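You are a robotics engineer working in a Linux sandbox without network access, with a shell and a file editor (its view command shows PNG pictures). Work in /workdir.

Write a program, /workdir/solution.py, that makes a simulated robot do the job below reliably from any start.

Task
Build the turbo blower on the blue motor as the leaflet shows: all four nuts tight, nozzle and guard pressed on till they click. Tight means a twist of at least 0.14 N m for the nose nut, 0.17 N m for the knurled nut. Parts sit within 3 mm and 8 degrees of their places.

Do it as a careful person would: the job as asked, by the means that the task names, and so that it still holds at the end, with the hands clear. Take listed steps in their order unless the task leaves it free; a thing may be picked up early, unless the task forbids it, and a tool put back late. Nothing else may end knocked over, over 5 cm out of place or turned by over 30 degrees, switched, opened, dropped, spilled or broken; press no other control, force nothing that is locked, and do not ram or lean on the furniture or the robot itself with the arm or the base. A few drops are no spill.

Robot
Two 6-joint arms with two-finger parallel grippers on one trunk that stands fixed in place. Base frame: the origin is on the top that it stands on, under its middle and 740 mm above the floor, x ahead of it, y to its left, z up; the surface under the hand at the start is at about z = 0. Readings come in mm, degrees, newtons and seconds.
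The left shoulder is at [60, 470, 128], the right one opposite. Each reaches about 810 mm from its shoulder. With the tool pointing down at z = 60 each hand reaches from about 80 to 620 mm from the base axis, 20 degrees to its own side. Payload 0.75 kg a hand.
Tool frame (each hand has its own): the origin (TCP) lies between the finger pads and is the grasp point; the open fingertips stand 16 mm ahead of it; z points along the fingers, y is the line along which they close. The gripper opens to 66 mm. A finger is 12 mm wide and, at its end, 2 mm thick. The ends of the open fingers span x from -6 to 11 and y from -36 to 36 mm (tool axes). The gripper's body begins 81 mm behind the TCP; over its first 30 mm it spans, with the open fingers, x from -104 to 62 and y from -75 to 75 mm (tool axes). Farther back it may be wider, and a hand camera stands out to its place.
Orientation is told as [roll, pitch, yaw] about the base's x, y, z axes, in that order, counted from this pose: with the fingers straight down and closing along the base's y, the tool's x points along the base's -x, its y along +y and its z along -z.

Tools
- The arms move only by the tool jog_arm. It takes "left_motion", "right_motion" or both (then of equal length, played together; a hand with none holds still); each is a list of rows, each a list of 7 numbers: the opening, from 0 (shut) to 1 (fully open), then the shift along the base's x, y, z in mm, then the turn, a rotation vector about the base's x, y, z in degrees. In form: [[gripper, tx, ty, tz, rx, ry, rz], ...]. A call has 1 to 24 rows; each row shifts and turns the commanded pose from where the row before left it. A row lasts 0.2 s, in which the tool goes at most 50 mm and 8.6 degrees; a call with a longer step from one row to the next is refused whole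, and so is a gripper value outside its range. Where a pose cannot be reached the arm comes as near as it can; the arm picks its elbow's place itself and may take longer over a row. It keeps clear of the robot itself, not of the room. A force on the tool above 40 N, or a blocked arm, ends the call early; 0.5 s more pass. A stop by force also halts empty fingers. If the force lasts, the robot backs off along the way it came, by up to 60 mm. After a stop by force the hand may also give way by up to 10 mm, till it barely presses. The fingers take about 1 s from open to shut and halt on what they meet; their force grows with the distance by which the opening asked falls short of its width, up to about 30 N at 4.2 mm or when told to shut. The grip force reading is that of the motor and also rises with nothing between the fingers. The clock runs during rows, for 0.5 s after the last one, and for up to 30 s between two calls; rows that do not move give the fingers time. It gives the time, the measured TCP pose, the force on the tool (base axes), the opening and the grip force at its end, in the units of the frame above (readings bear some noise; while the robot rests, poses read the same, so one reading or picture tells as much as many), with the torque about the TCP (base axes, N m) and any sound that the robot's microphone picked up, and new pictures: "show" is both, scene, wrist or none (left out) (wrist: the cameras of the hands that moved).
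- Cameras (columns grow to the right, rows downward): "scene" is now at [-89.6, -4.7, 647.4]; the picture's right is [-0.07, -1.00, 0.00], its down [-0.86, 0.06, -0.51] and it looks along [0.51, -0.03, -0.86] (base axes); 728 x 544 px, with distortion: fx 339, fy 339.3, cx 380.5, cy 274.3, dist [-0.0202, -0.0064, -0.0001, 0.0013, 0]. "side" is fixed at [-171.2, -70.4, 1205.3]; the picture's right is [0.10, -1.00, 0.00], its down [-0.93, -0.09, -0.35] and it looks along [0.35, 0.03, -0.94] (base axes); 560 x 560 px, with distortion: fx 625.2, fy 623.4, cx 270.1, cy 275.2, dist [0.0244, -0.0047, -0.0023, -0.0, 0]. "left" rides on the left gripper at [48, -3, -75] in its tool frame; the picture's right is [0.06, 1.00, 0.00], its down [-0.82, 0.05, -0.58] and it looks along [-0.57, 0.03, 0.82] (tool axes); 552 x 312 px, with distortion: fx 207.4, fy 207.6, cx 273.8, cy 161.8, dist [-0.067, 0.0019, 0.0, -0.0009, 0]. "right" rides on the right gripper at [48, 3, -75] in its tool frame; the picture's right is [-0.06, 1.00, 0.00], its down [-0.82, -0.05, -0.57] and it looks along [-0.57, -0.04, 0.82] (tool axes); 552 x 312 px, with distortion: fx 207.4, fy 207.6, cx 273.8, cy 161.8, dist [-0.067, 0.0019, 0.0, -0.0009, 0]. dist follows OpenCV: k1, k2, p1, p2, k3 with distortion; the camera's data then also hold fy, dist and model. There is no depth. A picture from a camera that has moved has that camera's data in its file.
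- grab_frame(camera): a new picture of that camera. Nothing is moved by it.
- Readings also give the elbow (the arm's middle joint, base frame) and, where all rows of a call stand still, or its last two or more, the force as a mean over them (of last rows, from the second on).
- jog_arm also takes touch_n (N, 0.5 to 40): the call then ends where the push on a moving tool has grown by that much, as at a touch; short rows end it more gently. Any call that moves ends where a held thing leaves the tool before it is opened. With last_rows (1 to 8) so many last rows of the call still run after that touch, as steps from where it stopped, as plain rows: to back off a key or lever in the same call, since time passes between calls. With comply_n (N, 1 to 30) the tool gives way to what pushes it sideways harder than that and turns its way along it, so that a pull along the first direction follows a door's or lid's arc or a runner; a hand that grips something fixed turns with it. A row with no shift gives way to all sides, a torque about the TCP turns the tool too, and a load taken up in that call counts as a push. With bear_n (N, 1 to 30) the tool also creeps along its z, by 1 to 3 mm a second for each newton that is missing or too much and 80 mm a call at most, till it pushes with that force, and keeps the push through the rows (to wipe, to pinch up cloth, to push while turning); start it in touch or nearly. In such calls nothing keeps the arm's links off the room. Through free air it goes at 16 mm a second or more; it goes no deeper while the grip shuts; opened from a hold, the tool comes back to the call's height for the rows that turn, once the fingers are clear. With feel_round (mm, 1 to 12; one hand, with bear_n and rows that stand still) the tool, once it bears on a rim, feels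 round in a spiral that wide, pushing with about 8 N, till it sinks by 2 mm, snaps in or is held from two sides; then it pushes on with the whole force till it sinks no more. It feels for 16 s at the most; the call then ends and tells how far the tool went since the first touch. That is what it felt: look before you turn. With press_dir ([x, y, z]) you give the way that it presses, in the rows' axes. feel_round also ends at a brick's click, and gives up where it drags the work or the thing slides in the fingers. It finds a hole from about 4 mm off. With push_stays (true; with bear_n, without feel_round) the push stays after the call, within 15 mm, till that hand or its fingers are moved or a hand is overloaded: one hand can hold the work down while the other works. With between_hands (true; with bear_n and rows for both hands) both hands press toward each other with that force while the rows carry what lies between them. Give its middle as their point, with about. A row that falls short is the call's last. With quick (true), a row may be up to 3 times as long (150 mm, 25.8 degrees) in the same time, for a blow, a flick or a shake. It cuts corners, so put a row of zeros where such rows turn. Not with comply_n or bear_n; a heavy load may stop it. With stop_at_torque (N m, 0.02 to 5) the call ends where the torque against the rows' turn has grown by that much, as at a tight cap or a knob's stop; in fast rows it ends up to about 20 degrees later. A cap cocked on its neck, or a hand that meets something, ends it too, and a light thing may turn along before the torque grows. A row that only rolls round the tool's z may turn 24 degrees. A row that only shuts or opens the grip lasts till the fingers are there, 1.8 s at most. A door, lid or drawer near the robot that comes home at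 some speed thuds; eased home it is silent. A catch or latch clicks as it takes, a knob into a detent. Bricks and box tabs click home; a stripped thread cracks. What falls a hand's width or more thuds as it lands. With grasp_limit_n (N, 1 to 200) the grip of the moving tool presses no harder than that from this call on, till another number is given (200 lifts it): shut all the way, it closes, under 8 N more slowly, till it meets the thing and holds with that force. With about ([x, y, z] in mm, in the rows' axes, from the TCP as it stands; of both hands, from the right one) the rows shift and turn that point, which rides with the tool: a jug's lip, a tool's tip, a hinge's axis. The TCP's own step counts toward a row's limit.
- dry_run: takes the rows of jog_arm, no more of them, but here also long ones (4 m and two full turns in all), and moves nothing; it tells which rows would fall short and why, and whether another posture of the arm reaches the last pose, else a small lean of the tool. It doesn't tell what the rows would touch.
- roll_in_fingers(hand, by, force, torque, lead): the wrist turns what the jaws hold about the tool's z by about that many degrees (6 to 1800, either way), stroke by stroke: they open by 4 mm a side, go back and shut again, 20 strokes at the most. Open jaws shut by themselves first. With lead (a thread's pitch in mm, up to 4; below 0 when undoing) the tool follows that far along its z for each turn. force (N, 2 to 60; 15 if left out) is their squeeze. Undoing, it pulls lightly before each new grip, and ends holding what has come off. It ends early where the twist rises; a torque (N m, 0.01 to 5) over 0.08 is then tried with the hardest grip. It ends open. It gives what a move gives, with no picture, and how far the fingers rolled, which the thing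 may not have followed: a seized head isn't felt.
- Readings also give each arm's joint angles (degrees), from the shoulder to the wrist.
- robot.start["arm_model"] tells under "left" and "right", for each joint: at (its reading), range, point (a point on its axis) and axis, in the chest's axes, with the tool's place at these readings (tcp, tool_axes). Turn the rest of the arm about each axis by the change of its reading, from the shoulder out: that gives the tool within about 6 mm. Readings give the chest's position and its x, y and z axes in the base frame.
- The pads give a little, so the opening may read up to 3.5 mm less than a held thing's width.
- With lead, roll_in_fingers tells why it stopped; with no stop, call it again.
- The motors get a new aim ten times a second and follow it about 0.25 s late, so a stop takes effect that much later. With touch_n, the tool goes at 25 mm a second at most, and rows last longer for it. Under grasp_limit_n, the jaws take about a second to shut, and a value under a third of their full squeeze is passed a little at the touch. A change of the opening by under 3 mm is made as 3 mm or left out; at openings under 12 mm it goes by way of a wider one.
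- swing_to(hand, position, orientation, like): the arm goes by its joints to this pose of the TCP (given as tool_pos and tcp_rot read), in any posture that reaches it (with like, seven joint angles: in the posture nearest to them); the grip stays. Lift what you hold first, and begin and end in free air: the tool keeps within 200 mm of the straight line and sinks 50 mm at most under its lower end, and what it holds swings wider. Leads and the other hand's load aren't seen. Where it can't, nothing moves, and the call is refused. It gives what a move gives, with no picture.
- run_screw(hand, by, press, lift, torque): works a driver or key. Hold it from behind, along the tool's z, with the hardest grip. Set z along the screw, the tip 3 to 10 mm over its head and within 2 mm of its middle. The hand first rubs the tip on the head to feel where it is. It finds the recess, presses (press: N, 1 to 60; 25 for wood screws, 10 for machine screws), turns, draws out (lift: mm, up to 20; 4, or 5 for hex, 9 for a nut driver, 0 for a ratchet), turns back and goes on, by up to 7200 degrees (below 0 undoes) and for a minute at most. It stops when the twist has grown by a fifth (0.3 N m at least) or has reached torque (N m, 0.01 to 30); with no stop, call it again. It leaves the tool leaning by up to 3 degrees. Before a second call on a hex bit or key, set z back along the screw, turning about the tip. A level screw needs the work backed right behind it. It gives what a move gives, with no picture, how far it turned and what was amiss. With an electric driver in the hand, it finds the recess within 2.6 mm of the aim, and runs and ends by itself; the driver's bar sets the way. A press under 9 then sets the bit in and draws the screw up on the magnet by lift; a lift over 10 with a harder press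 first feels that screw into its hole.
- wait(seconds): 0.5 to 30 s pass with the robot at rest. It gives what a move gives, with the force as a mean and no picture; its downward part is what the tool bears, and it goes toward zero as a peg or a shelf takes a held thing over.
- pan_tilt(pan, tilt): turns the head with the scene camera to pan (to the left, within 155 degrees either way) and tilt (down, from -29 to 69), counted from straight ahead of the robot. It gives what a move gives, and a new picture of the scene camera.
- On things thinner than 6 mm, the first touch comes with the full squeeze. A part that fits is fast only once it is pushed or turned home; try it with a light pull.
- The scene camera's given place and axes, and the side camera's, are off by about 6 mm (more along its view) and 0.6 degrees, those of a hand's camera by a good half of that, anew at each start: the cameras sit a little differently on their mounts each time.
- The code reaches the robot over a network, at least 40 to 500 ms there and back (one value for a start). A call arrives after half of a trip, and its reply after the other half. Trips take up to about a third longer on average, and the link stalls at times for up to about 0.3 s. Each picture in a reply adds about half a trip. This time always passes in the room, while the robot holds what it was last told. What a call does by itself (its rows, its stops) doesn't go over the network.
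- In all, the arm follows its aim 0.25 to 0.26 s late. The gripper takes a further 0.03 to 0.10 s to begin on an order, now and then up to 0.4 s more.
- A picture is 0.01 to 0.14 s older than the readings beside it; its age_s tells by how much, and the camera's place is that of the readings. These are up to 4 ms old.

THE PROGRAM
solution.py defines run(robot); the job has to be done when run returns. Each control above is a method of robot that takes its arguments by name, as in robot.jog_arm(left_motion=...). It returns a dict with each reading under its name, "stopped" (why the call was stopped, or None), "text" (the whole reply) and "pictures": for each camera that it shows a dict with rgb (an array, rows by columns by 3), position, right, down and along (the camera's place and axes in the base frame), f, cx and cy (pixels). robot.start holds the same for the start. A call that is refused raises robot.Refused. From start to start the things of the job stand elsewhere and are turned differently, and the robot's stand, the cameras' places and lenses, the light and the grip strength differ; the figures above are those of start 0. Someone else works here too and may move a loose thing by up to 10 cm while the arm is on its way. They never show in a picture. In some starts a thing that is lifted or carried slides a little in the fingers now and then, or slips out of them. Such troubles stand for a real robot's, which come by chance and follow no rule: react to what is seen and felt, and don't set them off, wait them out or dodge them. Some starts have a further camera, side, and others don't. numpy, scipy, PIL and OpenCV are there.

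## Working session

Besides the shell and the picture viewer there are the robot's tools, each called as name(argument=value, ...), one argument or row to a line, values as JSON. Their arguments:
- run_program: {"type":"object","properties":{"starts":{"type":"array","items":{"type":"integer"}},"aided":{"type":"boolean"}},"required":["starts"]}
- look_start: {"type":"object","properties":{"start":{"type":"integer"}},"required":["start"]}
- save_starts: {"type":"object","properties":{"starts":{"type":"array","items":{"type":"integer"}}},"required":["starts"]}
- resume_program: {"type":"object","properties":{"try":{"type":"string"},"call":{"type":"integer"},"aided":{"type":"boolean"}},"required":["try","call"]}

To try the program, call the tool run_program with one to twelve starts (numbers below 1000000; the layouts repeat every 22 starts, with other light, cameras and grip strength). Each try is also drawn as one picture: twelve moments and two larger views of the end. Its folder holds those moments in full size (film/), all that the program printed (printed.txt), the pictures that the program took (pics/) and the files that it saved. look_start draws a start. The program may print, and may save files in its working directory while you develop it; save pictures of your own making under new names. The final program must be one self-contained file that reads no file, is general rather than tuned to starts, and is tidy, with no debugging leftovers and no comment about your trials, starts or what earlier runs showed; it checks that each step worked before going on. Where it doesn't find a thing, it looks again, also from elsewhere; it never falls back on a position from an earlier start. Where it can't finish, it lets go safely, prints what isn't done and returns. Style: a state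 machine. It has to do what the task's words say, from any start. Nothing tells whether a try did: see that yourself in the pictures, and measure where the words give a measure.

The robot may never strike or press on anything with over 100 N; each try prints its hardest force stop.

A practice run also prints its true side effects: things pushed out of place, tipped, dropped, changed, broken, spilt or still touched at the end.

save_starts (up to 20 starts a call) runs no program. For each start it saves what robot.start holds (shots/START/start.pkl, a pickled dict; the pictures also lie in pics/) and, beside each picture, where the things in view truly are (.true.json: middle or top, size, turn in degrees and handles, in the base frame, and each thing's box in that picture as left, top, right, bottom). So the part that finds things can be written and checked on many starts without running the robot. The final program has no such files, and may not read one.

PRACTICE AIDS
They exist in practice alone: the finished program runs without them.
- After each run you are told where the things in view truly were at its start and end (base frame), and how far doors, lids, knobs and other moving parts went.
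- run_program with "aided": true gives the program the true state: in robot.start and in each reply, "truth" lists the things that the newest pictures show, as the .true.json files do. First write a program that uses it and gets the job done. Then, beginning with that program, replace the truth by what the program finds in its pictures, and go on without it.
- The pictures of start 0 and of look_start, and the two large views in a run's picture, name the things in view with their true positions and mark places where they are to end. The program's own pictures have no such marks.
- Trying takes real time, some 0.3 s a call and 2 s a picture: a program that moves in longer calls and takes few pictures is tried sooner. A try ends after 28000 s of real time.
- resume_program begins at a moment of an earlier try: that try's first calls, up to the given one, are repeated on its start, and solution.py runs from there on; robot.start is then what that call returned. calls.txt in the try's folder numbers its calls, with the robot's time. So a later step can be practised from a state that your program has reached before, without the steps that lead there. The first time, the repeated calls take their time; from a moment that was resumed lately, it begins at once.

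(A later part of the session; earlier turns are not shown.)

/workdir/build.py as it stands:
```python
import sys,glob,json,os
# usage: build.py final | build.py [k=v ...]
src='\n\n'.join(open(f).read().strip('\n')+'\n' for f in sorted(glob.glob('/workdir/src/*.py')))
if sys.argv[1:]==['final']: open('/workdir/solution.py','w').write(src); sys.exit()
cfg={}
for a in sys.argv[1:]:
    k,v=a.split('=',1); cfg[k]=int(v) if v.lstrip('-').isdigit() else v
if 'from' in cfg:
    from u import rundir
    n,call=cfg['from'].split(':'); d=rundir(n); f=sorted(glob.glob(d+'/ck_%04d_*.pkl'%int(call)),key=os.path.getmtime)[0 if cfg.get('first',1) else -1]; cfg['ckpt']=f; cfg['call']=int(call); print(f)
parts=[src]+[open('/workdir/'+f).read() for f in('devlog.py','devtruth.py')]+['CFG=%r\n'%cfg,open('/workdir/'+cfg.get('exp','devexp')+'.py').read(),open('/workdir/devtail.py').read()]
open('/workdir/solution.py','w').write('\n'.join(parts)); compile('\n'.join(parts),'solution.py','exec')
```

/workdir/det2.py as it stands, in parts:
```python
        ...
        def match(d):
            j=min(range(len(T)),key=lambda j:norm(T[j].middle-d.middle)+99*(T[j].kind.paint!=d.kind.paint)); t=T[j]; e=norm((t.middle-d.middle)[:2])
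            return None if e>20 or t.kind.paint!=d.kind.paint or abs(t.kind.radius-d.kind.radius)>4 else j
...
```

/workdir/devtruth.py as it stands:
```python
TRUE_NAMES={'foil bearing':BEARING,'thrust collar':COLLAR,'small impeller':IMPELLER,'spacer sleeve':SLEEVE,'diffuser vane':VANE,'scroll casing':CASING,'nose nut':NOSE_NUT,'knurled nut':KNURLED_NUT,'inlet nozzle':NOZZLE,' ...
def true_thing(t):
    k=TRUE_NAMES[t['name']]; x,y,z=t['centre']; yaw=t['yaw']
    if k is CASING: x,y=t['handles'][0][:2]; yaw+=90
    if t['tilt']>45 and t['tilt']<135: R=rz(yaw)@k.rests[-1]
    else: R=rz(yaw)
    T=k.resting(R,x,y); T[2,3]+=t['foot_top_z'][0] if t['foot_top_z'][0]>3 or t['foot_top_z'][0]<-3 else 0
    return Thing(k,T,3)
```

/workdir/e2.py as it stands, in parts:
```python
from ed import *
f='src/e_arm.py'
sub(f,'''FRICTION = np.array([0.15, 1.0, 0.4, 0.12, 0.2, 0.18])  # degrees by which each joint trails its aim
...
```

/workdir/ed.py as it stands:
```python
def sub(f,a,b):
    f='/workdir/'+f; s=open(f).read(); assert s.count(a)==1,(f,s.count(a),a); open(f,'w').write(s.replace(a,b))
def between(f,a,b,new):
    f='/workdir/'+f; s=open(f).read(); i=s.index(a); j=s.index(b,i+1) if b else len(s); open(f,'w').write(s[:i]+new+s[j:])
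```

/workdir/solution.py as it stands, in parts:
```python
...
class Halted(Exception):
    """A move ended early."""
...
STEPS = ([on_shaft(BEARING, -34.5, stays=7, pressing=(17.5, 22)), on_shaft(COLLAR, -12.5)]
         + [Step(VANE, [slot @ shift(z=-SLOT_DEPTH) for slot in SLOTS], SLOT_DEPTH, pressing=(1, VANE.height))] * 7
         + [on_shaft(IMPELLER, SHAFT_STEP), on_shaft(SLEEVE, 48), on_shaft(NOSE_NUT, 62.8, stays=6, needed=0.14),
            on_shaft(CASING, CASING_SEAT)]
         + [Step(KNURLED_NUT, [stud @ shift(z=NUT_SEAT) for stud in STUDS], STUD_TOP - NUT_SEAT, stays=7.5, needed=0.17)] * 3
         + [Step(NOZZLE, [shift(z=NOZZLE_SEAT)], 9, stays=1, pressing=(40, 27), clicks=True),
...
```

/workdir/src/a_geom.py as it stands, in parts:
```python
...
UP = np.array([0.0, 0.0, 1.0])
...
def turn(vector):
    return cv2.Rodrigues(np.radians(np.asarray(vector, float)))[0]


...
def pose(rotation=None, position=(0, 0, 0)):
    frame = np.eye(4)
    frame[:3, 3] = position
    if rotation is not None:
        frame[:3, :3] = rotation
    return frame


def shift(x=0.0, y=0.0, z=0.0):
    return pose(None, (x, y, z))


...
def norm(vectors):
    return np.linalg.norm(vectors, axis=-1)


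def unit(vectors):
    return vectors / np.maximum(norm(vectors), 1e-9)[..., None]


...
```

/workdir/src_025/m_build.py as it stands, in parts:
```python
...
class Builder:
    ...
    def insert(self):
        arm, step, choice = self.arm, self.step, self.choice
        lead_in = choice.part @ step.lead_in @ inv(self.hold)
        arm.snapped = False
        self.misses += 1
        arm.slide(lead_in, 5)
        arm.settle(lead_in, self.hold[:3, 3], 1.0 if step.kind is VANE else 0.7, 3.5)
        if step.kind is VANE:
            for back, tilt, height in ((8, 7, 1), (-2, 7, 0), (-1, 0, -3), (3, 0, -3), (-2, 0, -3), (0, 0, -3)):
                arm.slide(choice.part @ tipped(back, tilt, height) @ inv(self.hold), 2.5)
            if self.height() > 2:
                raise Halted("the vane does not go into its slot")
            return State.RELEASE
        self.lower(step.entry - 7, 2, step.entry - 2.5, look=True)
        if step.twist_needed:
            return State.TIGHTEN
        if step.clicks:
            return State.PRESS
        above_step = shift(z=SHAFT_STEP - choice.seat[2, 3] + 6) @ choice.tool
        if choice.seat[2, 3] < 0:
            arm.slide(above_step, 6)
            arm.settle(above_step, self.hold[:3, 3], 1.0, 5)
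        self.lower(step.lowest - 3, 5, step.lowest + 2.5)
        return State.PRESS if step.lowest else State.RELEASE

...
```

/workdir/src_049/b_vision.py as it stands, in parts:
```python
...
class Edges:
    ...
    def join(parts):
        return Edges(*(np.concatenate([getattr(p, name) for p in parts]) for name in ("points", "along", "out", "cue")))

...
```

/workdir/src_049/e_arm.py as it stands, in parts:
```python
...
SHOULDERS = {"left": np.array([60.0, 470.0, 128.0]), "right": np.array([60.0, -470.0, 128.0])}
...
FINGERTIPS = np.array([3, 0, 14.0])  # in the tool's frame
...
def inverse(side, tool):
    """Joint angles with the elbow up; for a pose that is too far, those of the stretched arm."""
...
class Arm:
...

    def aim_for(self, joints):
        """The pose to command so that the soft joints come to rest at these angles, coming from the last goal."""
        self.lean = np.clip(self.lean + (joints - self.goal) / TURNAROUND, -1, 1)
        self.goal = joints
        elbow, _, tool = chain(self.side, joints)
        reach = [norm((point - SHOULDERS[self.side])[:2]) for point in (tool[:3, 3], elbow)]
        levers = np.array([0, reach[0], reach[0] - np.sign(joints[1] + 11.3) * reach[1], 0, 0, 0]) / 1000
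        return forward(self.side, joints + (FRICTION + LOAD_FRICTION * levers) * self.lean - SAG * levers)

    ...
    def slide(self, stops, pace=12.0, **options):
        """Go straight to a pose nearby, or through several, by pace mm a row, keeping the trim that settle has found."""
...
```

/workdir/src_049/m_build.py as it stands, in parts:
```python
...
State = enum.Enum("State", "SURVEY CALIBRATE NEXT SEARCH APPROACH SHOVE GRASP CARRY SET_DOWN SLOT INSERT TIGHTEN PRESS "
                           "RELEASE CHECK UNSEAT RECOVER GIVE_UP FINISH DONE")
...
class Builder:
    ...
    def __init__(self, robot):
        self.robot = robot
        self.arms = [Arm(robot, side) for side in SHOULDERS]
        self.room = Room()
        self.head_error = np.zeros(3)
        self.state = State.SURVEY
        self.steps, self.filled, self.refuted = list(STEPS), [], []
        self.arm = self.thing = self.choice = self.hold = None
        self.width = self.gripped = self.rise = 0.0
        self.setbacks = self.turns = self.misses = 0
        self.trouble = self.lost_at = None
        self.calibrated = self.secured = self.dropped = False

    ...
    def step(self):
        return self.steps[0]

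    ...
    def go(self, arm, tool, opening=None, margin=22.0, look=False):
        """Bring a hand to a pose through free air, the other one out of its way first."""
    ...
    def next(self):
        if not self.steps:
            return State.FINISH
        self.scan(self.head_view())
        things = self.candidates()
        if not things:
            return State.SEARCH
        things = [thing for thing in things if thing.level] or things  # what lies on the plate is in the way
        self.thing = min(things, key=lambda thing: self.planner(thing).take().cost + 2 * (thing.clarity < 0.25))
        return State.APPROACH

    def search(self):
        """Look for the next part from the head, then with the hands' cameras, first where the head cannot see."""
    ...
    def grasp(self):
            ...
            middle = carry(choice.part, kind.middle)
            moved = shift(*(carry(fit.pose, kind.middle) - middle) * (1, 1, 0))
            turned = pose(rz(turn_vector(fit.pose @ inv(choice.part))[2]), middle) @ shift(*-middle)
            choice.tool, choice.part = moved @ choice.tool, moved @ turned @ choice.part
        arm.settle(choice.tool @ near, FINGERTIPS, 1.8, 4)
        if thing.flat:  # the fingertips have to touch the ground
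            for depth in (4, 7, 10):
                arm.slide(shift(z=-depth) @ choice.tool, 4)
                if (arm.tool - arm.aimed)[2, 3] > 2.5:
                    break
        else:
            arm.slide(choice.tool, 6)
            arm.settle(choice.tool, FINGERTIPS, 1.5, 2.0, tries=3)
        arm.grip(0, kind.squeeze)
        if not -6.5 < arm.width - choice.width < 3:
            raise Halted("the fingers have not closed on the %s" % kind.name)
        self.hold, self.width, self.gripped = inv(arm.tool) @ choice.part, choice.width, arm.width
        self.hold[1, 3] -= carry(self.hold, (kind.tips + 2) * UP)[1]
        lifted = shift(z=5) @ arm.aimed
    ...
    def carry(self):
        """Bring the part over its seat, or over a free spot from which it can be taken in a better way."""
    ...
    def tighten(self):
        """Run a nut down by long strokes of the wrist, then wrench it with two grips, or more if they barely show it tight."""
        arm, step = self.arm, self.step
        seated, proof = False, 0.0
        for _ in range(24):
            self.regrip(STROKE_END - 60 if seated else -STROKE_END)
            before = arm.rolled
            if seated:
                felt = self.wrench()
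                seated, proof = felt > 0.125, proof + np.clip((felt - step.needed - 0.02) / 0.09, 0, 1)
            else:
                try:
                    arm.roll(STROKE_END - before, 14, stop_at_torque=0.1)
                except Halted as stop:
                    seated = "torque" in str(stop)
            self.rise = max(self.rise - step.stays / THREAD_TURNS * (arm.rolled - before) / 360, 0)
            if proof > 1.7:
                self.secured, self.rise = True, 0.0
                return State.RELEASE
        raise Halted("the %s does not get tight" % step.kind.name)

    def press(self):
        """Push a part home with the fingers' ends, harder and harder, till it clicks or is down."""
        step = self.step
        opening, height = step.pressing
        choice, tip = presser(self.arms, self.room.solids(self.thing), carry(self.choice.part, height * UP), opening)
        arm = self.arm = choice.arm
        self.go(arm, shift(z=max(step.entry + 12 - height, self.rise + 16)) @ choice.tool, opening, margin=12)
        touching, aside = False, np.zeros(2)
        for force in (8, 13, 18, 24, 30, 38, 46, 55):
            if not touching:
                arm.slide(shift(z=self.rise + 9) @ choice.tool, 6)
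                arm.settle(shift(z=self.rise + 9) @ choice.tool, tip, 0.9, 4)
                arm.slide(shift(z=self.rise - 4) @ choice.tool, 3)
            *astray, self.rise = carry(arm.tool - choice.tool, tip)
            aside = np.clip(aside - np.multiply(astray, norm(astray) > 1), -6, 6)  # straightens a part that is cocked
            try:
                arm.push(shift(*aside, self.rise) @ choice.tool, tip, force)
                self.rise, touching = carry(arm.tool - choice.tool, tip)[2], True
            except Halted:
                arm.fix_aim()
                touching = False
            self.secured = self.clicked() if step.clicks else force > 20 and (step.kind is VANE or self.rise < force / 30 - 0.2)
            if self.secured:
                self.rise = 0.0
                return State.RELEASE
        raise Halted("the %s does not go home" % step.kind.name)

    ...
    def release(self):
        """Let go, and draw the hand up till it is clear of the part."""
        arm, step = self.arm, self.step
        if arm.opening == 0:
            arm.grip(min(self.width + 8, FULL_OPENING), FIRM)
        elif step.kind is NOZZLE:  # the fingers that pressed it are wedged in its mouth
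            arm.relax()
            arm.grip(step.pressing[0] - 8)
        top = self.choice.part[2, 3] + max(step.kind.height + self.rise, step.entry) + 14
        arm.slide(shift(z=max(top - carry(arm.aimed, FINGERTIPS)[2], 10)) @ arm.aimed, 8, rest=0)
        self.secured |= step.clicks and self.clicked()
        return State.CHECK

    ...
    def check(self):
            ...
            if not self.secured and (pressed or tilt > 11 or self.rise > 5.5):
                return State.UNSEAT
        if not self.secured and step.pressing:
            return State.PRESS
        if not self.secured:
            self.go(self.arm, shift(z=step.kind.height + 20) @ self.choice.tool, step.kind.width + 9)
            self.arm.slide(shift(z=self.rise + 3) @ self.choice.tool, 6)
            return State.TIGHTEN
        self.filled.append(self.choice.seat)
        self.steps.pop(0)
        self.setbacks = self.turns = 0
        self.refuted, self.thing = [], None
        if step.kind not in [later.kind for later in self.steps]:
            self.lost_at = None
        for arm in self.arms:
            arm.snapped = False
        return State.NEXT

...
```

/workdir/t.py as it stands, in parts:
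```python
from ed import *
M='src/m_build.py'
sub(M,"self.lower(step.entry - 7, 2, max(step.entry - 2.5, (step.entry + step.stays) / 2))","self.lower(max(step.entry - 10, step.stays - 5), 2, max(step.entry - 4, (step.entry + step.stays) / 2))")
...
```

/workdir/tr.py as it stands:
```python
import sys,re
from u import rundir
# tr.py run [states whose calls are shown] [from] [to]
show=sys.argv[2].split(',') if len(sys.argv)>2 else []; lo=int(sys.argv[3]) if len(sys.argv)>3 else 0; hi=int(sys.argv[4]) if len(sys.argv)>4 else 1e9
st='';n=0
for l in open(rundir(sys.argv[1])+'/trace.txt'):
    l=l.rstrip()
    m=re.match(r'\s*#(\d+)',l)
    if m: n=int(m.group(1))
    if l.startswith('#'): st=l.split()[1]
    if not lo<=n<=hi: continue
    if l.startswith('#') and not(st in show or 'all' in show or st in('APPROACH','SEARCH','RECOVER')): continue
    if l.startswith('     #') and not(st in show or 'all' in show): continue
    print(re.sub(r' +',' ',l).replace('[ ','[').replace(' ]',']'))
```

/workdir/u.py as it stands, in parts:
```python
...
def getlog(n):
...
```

```bash
cd /workdir && grep -h -B3 '^!!' runs/04[79]_start*/trace.txt runs/051_start*/trace.txt | grep -c '^!!'; python - <<'E'
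import glob,re
for d in sorted(glob.glob('/workdir/runs/04[79]_start*')+glob.glob('/workdir/runs/051_start*')):
    st=''
    for l in open(d+'/trace.txt'):
        m=re.match(r'#(\d+) ([A-Z_]+) (.*?) left',l)
        if m: st=m.group(2)+' '+m.group(3); c=m.group(1)
        if l.startswith('!!') and 'force' in l: print(d[-11:],c,st,re.search(r'at (\d+) N',l).group(1))
E
cat > elb.py <<'E'
from dv import *
import sys
for n in sys.argv[1].split(','):
    L=getlog(n)
    print(L[5].keys()); break
E
python elb.py 51_71; sed -n 1,40p devlog.py 2>/dev/null | cut -c1-200
```

```text
54
047_start43 298 SET_DOWN spacer sleeve 40
047_start48 701 RELEASE nozzle 40
047_start49 721 RELEASE nozzle 40
047_start49 723 RELEASE nozzle 40
051_start66 294 SLOT diffuser vane 40
051_start71 207 GRASP diffuser vane 40
051_start71 292 GRASP diffuser vane 59
051_start71 767 RELEASE nozzle 40
051_start71 771 RELEASE nozzle 40
051_start71 774 RELEASE nozzle 40
dict_keys(['n', 'name', 'kw', 'r', 'dt'])
import pickle as _pk, os as _os, time as _tm, glob as _gl
class Logged:
    def __init__(s,robot):
        s._r=robot; s.Refused=robot.Refused; s._f=open('log.pkl','wb'); s._seen=set(); s.n=0
        s.truth=[]; s.start=robot.start; s._put('start',{},robot.start,0)
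    def _put(s,name,kw,r,dt):
        new=sorted(set(_gl.glob('pics/*.png'))-s._seen); s._seen|=set(new)
        if r.get('pictures'): s.truth=r.get('truth',[])
        d=dict(r); P={}
        for c,p in (r.get('pictures') or {}).items():
            f=[x for x in new if x.endswith('_'+c+'.png')]
            P[c]={k:v for k,v in p.items() if k!='rgb'}; P[c]['file']=f[-1] if f else None; p['file']=P[c]['file']
        d['pictures']=P
        _pk.dump(dict(n=s.n,name=name,kw=kw,r=d,dt=dt),s._f); s._f.flush()
    def note(s,tag,**kw):
        _pk.dump(dict(n=s.n,name='note',tag=tag,kw=kw),s._f); s._f.flush()
    def __getattr__(s,name):
        def call(**kw):
            t=_tm.time(); r=getattr(s._r,name)(**kw); s.n+=1; s._put(name,kw,r,_tm.time()-t); return r
        return call
```

```bash
cd /workdir && cat > elb.py <<'E'
from dv import *
import sys,re,glob
for d in sorted(glob.glob('runs/047_start4[89]')+glob.glob('runs/049_start*')+glob.glob('runs/051_start*')):
    n=d[6:8]+'_'+d.split('start')[1]
    S=[(int(m.group(1)),m.group(2),m.group(3)) for l in open(d+'/trace.txt') if (m:=re.match(r'#(\d+) ([A-Z_]+) (.*?) left',l))]
    L={e['n']:e for e in getlog(n) if e['name']=='jog_arm'}
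    out=[]
    for kind in ('nozzle','guard'):
        calls=[c for (a,s,k),(b,_,_) in zip(S,S[1:]) if k==kind and s in('PRESS','RELEASE') for c in range(a+1,b+1) if c in L]
        if not calls: continue
        e=L[calls[-1]]; side='left' if 'left_motion' in e['kw'] else 'right'
        calls=[c for c in calls if side+'_motion' in L[c]['kw']][-8:]
        q=[L[c]['r'][side+'_joint angles'] for c in calls]
        el=[x[3] for x in q]
        F=max(norm(np.array(L[c]['r'][side+'_contact_force'])[:2]) for c in calls)
        out.append('%s %s at %s elbow %.0f..%.0f F %.0f'%(kind,side[0],np.round(e['r'][side+'_tool_pos']).astype(int),min(el),max(el),F))
    print(n,' | '.join(out))
E
python elb.py
```

```text
47_48 nozzle r at [318   0 204] elbow 17..45 F 34 | guard r at [320   0 223] elbow 26..42 F 34
47_49 nozzle r at [320  -4 204] elbow 15..45 F 27 | guard r at [324  -4 223] elbow 20..44 F 32
49_53 nozzle l at [320  51 204] elbow 54..60 F 23 | guard l at [320  49 227] elbow 44..52 F 25
49_54 nozzle r at [318 -94 210] elbow 70..74 F 17 | guard r at [319 -91 227] elbow 61..69 F 22
49_55 nozzle l at [324  49 205] elbow 51..57 F 28 | guard l at [325  53 224] elbow 45..55 F 28
49_56 nozzle r at [322  -8 208] elbow 35..43 F 32 | guard r at [321  -5 226] elbow 19..39 F 32
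49_57 nozzle r at [315   2 206] elbow 36..43 F 34 | guard r at [318   4 223] elbow 20..40 F 33
49_58 nozzle l at [319  49 209] elbow 51..57 F 28 | guard l at [322  52 226] elbow 42..51 F 29
49_59 nozzle r at [319 -42 205] elbow 52..58 F 28 | guard r at [320 -47 222] elbow 43..51 F 28
49_60 nozzle r at [329 -54 206] elbow 50..55 F 26 | guard r at [322 -52 224] elbow 41..53 F 29
49_61 nozzle r at [264 -43 210] elbow 63..67 F 23 | guard r at [268 -47 228] elbow 56..66 F 22
49_62 nozzle l at [327  51 209] elbow 51..57 F 22 | guard l at [327  50 228] elbow 42..49 F 27
49_63 nozzle l at [318  44 210] elbow 64..69 F 18 | guard l at [323  42 225] elbow 40..51 F 30
49_64 nozzle l at [324  48 208] elbow 52..58 F 29 | guard l at [323  46 225] elbow 32..50 F 31
51_65 nozzle l at [325  51 208] elbow 52..57 F 25 | guard l at [323  53 226] elbow 42..52 F 27
51_66 
51_67 nozzle r at [326 -51 207] elbow 50..56 F 23 | guard r at [325 -53 228] elbow 39..48 F 28
51_68 nozzle l at [273  50 210] elbow 61..66 F 21 | guard l at [272  48 226] elbow 54..61 F 23
51_69 
51_70 nozzle r at [318   0 206] elbow 37..45 F 34 | guard r at [318  -2 222] elbow 30..43 F 30
51_71 nozzle r at [317  -5 224] elbow 13..46 F 25 | guard r at [320  -6 223] elbow 34..44 F 32
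51_72 nozzle r at [273 -93 206] elbow 77..81 F 13 | guard r at [271 -97 223] elbow 72..77 F 19
51_73 nozzle l at [326 109 208] elbow 66..71 F 20 | guard l at [326 106 226] elbow 58..66 F 23
51_74 nozzle r at [316 -44 210] elbow 50..58 F 26 | guard r at [316 -51 228] elbow 47..55 F 28
51_75 nozzle l at [321  51 211] elbow 53..59 F 22 | guard l at [321  50 228] elbow 43..55 F 27
51_76 nozzle r at [320 -93 210] elbow 70..74 F 19 | guard r at [320 -93 226] elbow 63..69 F 23
```

```bash
cd /workdir && python - <<'E'
from ed import *
sub('src/e_arm.py','''    def aim_for(self, joints):
''','''    def eased(self, tool):
        """The fingertips in the same place, but the hand leaning toward the shoulder if the arm would be nearly stretched."""
        tips = carry(tool, FINGERTIPS)
        axis = unit(np.cross(UP, SHOULDERS[self.side] - tips))
        tools = [pose(turn(lean * axis), tips) @ shift(*-tips) @ tool for lean in range(0, 9, 2)]
        return next((tool for tool in tools if inverse(self.side, tool)[2] > 42), tools[-1])

    def aim_for(self, joints):
''')
sub('src/m_build.py','''        self.go(arm, shift(z=max(step.entry + 12 - height, self.rise + 16)) @ choice.tool, opening, margin=12)
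''','''        self.go(arm, arm.eased(shift(z=max(step.entry + 12 - height, self.rise + 16)) @ choice.tool), opening, margin=12)
''')
sub('src/m_build.py','''        arm.slide(shift(z=max(top - carry(arm.aimed, FINGERTIPS)[2], 10)) @ arm.aimed, 8, rest=0)
''','''        lifted = shift(z=max(top - carry(arm.aimed, FINGERTIPS)[2], 10)) @ arm.aimed
        arm.slide(arm.eased(lifted) if self.secured and step.clicks else lifted, 8, rest=0)
''')
sub('src/m_build.py','''                if (arm.tool - arm.aimed)[2, 3] > 2.5:
                    break
''','''                short = (arm.tool - arm.aimed)[2, 3]
                if short > 2.5:
                    break
            if short > 4.5:
                arm.slide(shift(z=short - 3.5) @ arm.aimed)
''')
E
grep -n "PRESS nozzle\|PRESS guard" runs/051_start71/trace.txt; python build.py from=51_71:759 | tail -1; ls runs/051_start71 | grep PRESS
```

```text
1030:#761 PRESS nozzle left 2 cpu 123
1091:#800 PRESS guard left 1 cpu 125
ck_0052_PRESS.pkl
ck_0761_PRESS.pkl
ck_0800_PRESS.pklTraceback (most recent call last):
  File "/workdir/build.py", line 10, in <module>
    n,call=cfg['from'].split(':'); d=rundir(n); f=sorted(glob.glob(d+'/ck_%04d_*.pkl'%int(call)),key=os.path.getmtime)[0 if cfg.get('first',1) else -1]; cfg['ckpt']=f; cfg['call']=int(call); print(f)
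                                                  ~~~~~~~~~~~~~~~~~~~~~~~~~~~~~~~~~~~~~~~~~~~~~~~~~~~~~~~~~~~~~~~~~~~~^^^^^^^^^^^^^^^^^^^^^^^^^^^^^^^^^
IndexError: list index out of range
```

```bash
cd /workdir && python - <<'E'
from ed import *
sub('src/m_build.py','''        lifted = shift(z=max(top - carry(arm.aimed, FINGERTIPS)[2], 10)) @ arm.aimed
        arm.slide(arm.eased(lifted) if self.secured and step.clicks else lifted, 8, rest=0)
''','''        arm.slide(arm.eased(shift(z=max(top - carry(arm.aimed, FINGERTIPS)[2], 10)) @ arm.aimed), 8, rest=0)
''')
E
grep -n "^#.*nozzle" runs/051_start71/trace.txt | head -5;  python build.py from=51_71:761 | tail -1
```

```text
991:#735 NEXT nozzle left 2 cpu 118
992:#736 APPROACH nozzle left 2 cpu 118
997:#739 NEXT nozzle left 2 cpu 119
998:#740 APPROACH nozzle left 2 cpu 120
1001:#741 GRASP nozzle left 2 cpu 121
/workdir/runs/051_start71/ck_0761_PRESS.pkl
```

resume_program(
  try="runs/051_start71",
  call=761,
  aided=true,
)

```text
start 71: the program ran to its end; ended at 1871 s after 34 calls; force stops 2, the hardest at 59 N; side effects: none; picture: runs/053_start71/film.png
truly, at the start (base frame, mm): foil bearing middle [220.0, 409.0, 11.0], turned 39.0 degrees; thrust collar middle [121.0, 98.0, 8.0], turned 173.0 degrees; small impeller middle [209.0, 188.0, 23.0], turned 108.0 degrees; spacer sleeve middle [445.0, 306.0, 8.0], turned 74.0 degrees; diffuser vane middle [226.0, 106.0, 12.0], turned -55.0 degrees; diffuser vane middle [283.0, 470.0, 12.0], turned 79.0 degrees; diffuser vane middle [386.0, 430.0, 3.0], turned -124.0 degrees; diffuser vane middle [434.0, 139.0, 12.0], turned 76.0 degrees; diffuser vane middle [446.0, 185.0, 12.0], turned -86.0 degrees; diffuser vane middle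 [420.0, -6.0, 12.0], turned 89.0 degrees; diffuser vane middle [429.0, -75.0, 12.0], turned -170.0 degrees; scroll casing middle [427.0, -431.0, 35.0], turned -86.0 degrees; nose nut middle [187.0, -415.0, 10.0], turned 59.0 degrees; knurled nut middle [222.0, 54.0, 9.0], turned 152.0 degrees; knurled nut middle [162.0, -240.0, 9.0], turned 98.0 degrees; knurled nut middle [467.0, -16.0, 9.0], turned 15.0 degrees
truly, at the end (base frame, mm): foil bearing middle [320.0, 0.0, 59.0], turned 130.0 degrees; thrust collar middle [320.0, 0.0, 78.0], turned 84.0 degrees; small impeller middle [321.0, 0.0, 108.0], turned -16.0 degrees; spacer sleeve middle [320.0, 0.0, 138.0], turned -49.0 degrees; diffuser vane middle [320.0, -52.0, 88.0], turned -30.0 degrees; diffuser vane middle [343.0, 47.0, 88.0], turned 124.0 degrees; diffuser vane middle [371.0, 12.0, 88.0], turned 73.0 degrees; diffuser vane middle [269.0, 11.0, 88.0], turned -133.0 degrees; diffuser vane middle [298.0, 47.0, 88.0], turned 176.0 degrees; diffuser vane middle [361.0, -32.0, 88.0], turned 22.0 degrees; diffuser vane middle [279.0, -33.0, 88.0], turned -81.0 degrees; scroll casing middle [316.0, -9.0, 119.0], turned -90.0 degrees; nose nut middle [320.0, 0.0, 158.0], turned 38.0 degrees; knurled nut middle [386.0, 46.0, 131.0], turned 126.0 degrees; knurled nut middle [341.0, -77.0, 131.0], turned -148.0 degrees; knurled nut middle [259.0, 51.0, 131.0], turned 105.0 degrees
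end DONE left 0 built 18 calls 795 [] 0
```

```bash
cd /workdir && python tr.py 53_71 all 761 800 | cut -c1-130 | grep -v "^ #.*rows [23] " | head -40; python build.py from=51_69:321 until=6 | tail -1
```

```text
#761 PRESS nozzle left 2 cpu 1
 #762 r rows 8 w 39.9 gf 0 F [-12. -24. -10.] tips [-1.1 3.8 46.2] tilt 8
 #764 r rows 6 w 39.7 gf 0 F [12. 26. 10.] tips [-1.7 4.1 30.1] tilt 6
 #765 r rows 6 w 39.5 gf 0 F [-11. -20. -2.] tips [-2. 4.1 28.9] tilt 6
 #766 r rows 6 w 38.6 gf 0 F [-1. -1. 14.] tips [-1.3 3.8 26.8] tilt 6
 #767 r rows 6 w 37.6 gf 0 F [-3. -3. 18.] tips [-1.9 2.9 25.1] tilt 6 snap
#767 RELEASE nozzle left 2 cpu 1
 #768 r rows 1 w 37.6 gf 0 F [7. 14. 6.] at [322. -0. 184.]
#770 CHECK nozzle left 2 cpu 1
 #771 r rows 1 w 32.1 gf 0 F [1. 0. -8.] at [323. -0. 205.]
 on_motor nozzle share 0.88 n 170 seen 0.71 [-0.4 0.3 -0.2 0.1 -0.3 0.] at [324.8 0.2 161.]
#771 NEXT guard left 1 cpu 2
#772 APPROACH guard left 1 cpu 2
 #773 r rows 17 w 27.3 gf 0 F [3. 3. 5.] at [544. -155. 83.]
 examine guard share 0.90 n 106 seen 0.85 [-0.9 -0.4 1.1 0.1 -0. 0.] at [556.7 -157.6 12.9]
#773 GRASP guard left 1 cpu 3
 #774 r rows 6 w 27.3 gf 0 F [0. 0. 5.] rel [1.2 0.6 -17.4 0. 0.1 0.2]
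 sharpen guard share 0.84 n 88 seen 0.76 [0.1 -0. 0.2 -0. -0.1 0.] at [556.8 -157.6 13.1]
 #775 r rows 4 w 27.3 gf 0 F [2. 3. 5.] rel [0.6 0.2 -1.8 0. 0. 0.1]
 #778 r rows 8 w 14.3 gf 33 F [-1. -1. -8.] rel [0.3 -0.4 -55.3 -0.1 -0. -0.2]
 in_hand guard share 0.89 n 82 seen 0.66 [-1. 0.4 0.2 0.3 -0.7 -0.5] at [547.4 -156.1 66.7]
#778 CARRY guard left 1 cpu 3
 #780 r rows 47 w 14.3 gf 33 F [-1. -4. 2.] rel [-0.7 0.3 19.6 0.2 0. -0.]
 in_hand guard share 0.92 n 84 seen 0.65 [0. 0.2 -0.1 0.4 -0.1 -0.4] at [325.8 -1.4 204.4]
#780 INSERT guard left 1 cpu 4
 #782 r rows 9 w 14.3 gf 33 F [13. 20. 8.] rel [0.6 0.9 1.3 -0.2 -0.4 -0.1]
 in_hand guard share 0.88 n 80 seen 0.65 [0.2 -0. -0.2 0.5 -0. -0.4] at [325.3 0. 186.3]
#782 RELEASE guard left 1 cpu 4
 #784 r rows 4 w 23.3 gf 0 F [1. 3. -7.] at [324. -5. 226.]
#784 CHECK guard left 1 cpu 4
 #785 r rows 1 w 23.3 gf 0 F [4. 6. -3.] at [324. -5. 226.]
 on_motor guard share 0.88 n 90 seen 0.73 [0.7 -0.3 -0. -0.3 -0.2 0.] at [324.8 0.3 185.8]
#785 PRESS guard left 1 cpu 4
 #786 r rows 6 w 6.5 gf 0 F [15. 25. 11.] tips [4.2 -1. 41.5] tilt 13
 #790 r rows 6 w 6.5 gf 0 F [15. 25. 11.] tips [4.6 0.4 25.2] tilt 9
 #791 r rows 6 w 6.5 gf 1 F [-13. -19. -3.] tips [4.2 -0.2 24.9] tilt 9
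 #792 r rows 6 w 6.5 gf 0 F [9. 18. 25.] tips [4.3 0.1 23.7] tilt 9 snap
#792 RELEASE guard left 1 cpu 4
 #793 r rows 4 w 6.5 gf 0 F [12. 18. 5.] at [325. -4. 220.]
#793 CHECK guard left 1 cpu 4
/workdir/runs/051_start69/ck_0321_CARRY.pkl
```

resume_program(
  try="runs/051_start69",
  call=321,
  aided=true,
)

```text
start 69: the program ran to its end; ended at 989 s after 83 calls; force stops 0; side effects: none; picture: runs/054_start69/film.png
truly, at the start (base frame, mm): foil bearing middle [188.0, 126.0, 11.0], turned 126.0 degrees; thrust collar middle [169.0, 212.0, 8.0], turned 92.0 degrees; small impeller middle [360.0, 534.0, 23.0], turned 176.0 degrees; spacer sleeve middle [170.0, 327.0, 8.0], turned 165.0 degrees; diffuser vane middle [208.0, 285.0, 12.0], turned 66.0 degrees; diffuser vane middle [310.0, 276.0, 12.0], turned 116.0 degrees; diffuser vane middle [347.0, 229.0, 12.0], turned -140.0 degrees; diffuser vane middle [393.0, 170.0, 12.0], turned -2.0 degrees; diffuser vane middle [446.0, 341.0, 12.0], turned 87.0 degrees; diffuser vane middle [298.0, 443.0, 12.0], turned 29.0 degrees; diffuser vane middle [318.0, 160.0, 12.0], turned 55.0 degrees; scroll casing middle [446.0, -204.0, 35.0], turned -172.0 degrees; nose nut middle [146.0, 3.0, 10.0], turned -176.0 degrees; knurled nut middle [300.0, -153.0, 9.0], turned -33.0 degrees; knurled nut middle [64.0, -148.0, 9.0], turned 1.0 degrees; knurled nut middle [180.0, -179.0, 9.0], turned 163.0 degrees
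truly, at the end (base frame, mm): foil bearing middle [320.0, 50.0, 59.0], turned 125.0 degrees; thrust collar middle [320.0, 50.0, 78.0], turned 137.0 degrees; small impeller middle [320.0, 50.0, 108.0], turned -157.0 degrees; spacer sleeve middle [320.0, 50.0, 138.0], turned -64.0 degrees; diffuser vane middle [361.0, 17.0, 88.0], turned 21.0 degrees; diffuser vane middle [371.0, 62.0, 88.0], turned 73.0 degrees; diffuser vane middle [269.0, 61.0, 88.0], turned -133.0 degrees; diffuser vane middle [343.0, 97.0, 88.0], turned 124.0 degrees; diffuser vane middle [298.0, 97.0, 88.0], turned 176.0 degrees; diffuser vane middle [280.0, 17.0, 88.0], turned -81.0 degrees; diffuser vane middle [320.0, -2.0, 88.0], turned -30.0 degrees; scroll casing middle [446.0, -204.0, 35.0], turned -172.0 degrees; nose nut middle [320.0, 50.0, 158.0], turned 104.0 degrees; knurled nut middle [300.0, -153.0, 9.0], turned -33.0 degrees; knurled nut middle [64.0, -148.0, 9.0], turned 1.0 degrees; knurled nut middle [180.0, -179.0, 9.0], turned 163.0 degrees
end NEXT left 6 built 12 calls 404 [] 0
```

```bash
cd /workdir && cp -r src src_055
python build.py final && wc solution.py && python -c "import solution" && cat build.py && grep -n "open(\|pickle\|print(" solution.py; ls runs | tail -3
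```

```text
  2407  15539 126632 solution.py
import sys,glob,json,os
# usage: build.py final | build.py [k=v ...]
src='\n\n'.join(open(f).read().strip('\n')+'\n' for f in sorted(glob.glob('/workdir/src/*.py')))
if sys.argv[1:]==['final']: open('/workdir/solution.py','w').write(src); sys.exit()
cfg={}
for a in sys.argv[1:]:
    k,v=a.split('=',1); cfg[k]=int(v) if v.lstrip('-').isdigit() else v
if 'from' in cfg:
    from u import rundir
    n,call=cfg['from'].split(':'); d=rundir(n); f=sorted(glob.glob(d+'/ck_%04d_*.pkl'%int(call)),key=os.path.getmtime)[0 if cfg.get('first',1) else -1]; cfg['ckpt']=f; cfg['call']=int(call); print(f)
parts=[src]+[open('/workdir/'+f).read() for f in('devlog.py','devtruth.py')]+['CFG=%r\n'%cfg,open('/workdir/'+cfg.get('exp','devexp')+'.py').read(),open('/workdir/devtail.py').read()]
open('/workdir/solution.py','w').write('\n'.join(parts)); compile('\n'.join(parts),'solution.py','exec')
2389:        print("Not finished (%s). Not fitted: %s." % (self.trouble, ", ".join("%d %s" % (n, name) for name, n in left.items())))
052_start66
053_start71
054_start69
```

```bash
cd /workdir && grep -n -i "snap\|click" runs/051_start70/calls.txt | cut -c1-250 | head -4; sed -n '500,503p' runs/051_start70/calls.txt | cut -c1-300; cat ts.py
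```

```text
500 1146.3 s jog_arm
501 1147.6 s jog_arm
502 1148.8 s jog_arm
503 1150.0 s jog_arm
import sys,re,glob
import numpy as np
for d in sorted(glob.glob('runs/%03d_start*'%int(sys.argv[1]))):
    L=open(d+'/trace.txt').read().split('\n')
    for i,l in enumerate(L):
        if re.match(r'#\d+ TIGHTEN',l):
            j=i+1
            while not L[j].startswith(('#','!!')): j+=1
            out=[]; last=None
            for x in L[i+1:j]:
                m=re.search(r' w ([\d.]+) gf (\d+).*tips \[([^\]]*)\] tw (\S+) rolled (\S+)',x)
                if not m: continue
                w,gf,t,tw,r=m.groups(); t=np.array(t.split(),float); r=int(r)
                if last is not None and r>last+3: out.append('%d:%s%s%s'%(r-last,tw.replace('0.','.'),'T' if 'torque grew' in x else 'L' if 'left the' in x else 'F' if 'stopped' in x else '','(%.0f,%.0f w%s)'%(t[0],t[1],w) if np.hypot(*t[:2])>2.5 else ''))
                last=r
            k=j
            while k<len(L) and not re.search('on_motor|^!!',L[k]): k+=1
            print(d[-2:],l.split()[0],l.split()[2],L[i+1].split()[1],'calls',j-i,' '.join(out),'->',re.sub(' +',' ',L[k][L[k].find('share'):])[:150] if 'on_motor' in L[k] else L[k][:60])
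```

```bash
cd /workdir && python - <<'E'
from ed import *
sub('src/m_build.py','''        self.steps, self.filled, self.refuted = list(STEPS), [], []
''','''        self.steps, self.filled, self.refuted, self.report = list(STEPS), [], [], []
''')
sub('src/m_build.py','''        seated, proof = False, 0.0
''','''        seated, proof, most = False, 0.0, 0.0
''')
sub('src/m_build.py','''                seated, proof = felt > 0.125, proof + np.clip((felt - step.needed - 0.02) / 0.09, 0, 1)
''','''                seated, most = felt > 0.125, max(most, felt)
                proof += np.clip((felt - step.needed - 0.02) / 0.09, 0, 1)
''')
sub('src/m_build.py','''                self.secured, self.rise = True, 0.0
                return State.RELEASE
        raise Halted("the %s does not get tight" % step.kind.name)
''','''                self.report.append("%s %.2f N m" % (step.kind.name, most))
                self.secured, self.rise = True, 0.0
                return State.RELEASE
        raise Halted("the %s does not get tight" % step.kind.name)
''')
sub('src/m_build.py','''        self.filled.append(self.choice.seat)
''','''        if step.clicks:
            self.report.append("%s clicked" % step.kind.name)
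        self.filled.append(self.choice.seat)
''')
sub('src/m_build.py','''        if not self.steps:
            return State.FINISH
''','''        if not self.steps:
            print("All parts are fitted: %s." % ", ".join(self.report))
            return State.FINISH
''')
E
grep -n "setdefault" devtail.py | cut -c1-200; python build.py final; python -c "import solution"; head -40 solution.py
```

```text
9:        d.setdefault(id(s),('s',i))
10:        for j,x in enumerate(s.seats): d.setdefault(id(x),('seat',(i,j)))
78:        b.__dict__.setdefault("dropped",False)
"""Build the turbo blower on the blue motor.

The leaflet's order: foil bearing, thrust collar, seven vanes, impeller, sleeve, nose nut, casing, three knurled nuts,
nozzle, guard. The arms' errors are first measured on the motor's slotted plate. Then each part is found, looked at from
close by, taken, looked at in the fingers, fitted, tightened or pressed home, and looked at in its seat. The state machine
that does so is the class Builder at the end.
"""
import collections
import contextlib
import copy
import enum
import itertools

import cv2
import numpy as np
from scipy.spatial.transform import Rotation


# ---------------------------------------------------------------- geometry (mm and degrees)

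UP = np.array([0.0, 0.0, 1.0])
DOWN = np.diag([-1.0, 1.0, -1.0])  # the tool's axes with the fingers straight down


def turn(vector):
    return cv2.Rodrigues(np.radians(np.asarray(vector, float)))[0]


def turn_vector(rotation):
    return np.degrees(Rotation.from_matrix(rotation[:3, :3]).as_rotvec())


def rx(angle):
    return turn([angle, 0, 0])


def ry(angle):
    return turn([0, angle, 0])
```

```bash
cd /workdir && sed -i 's/        b.__dict__.setdefault("dropped",False)/        b.__dict__.setdefault("dropped",False); b.__dict__.setdefault("report",[])/' devtail.py; cp solution.py final_055.py
```

```text
(no output)
```

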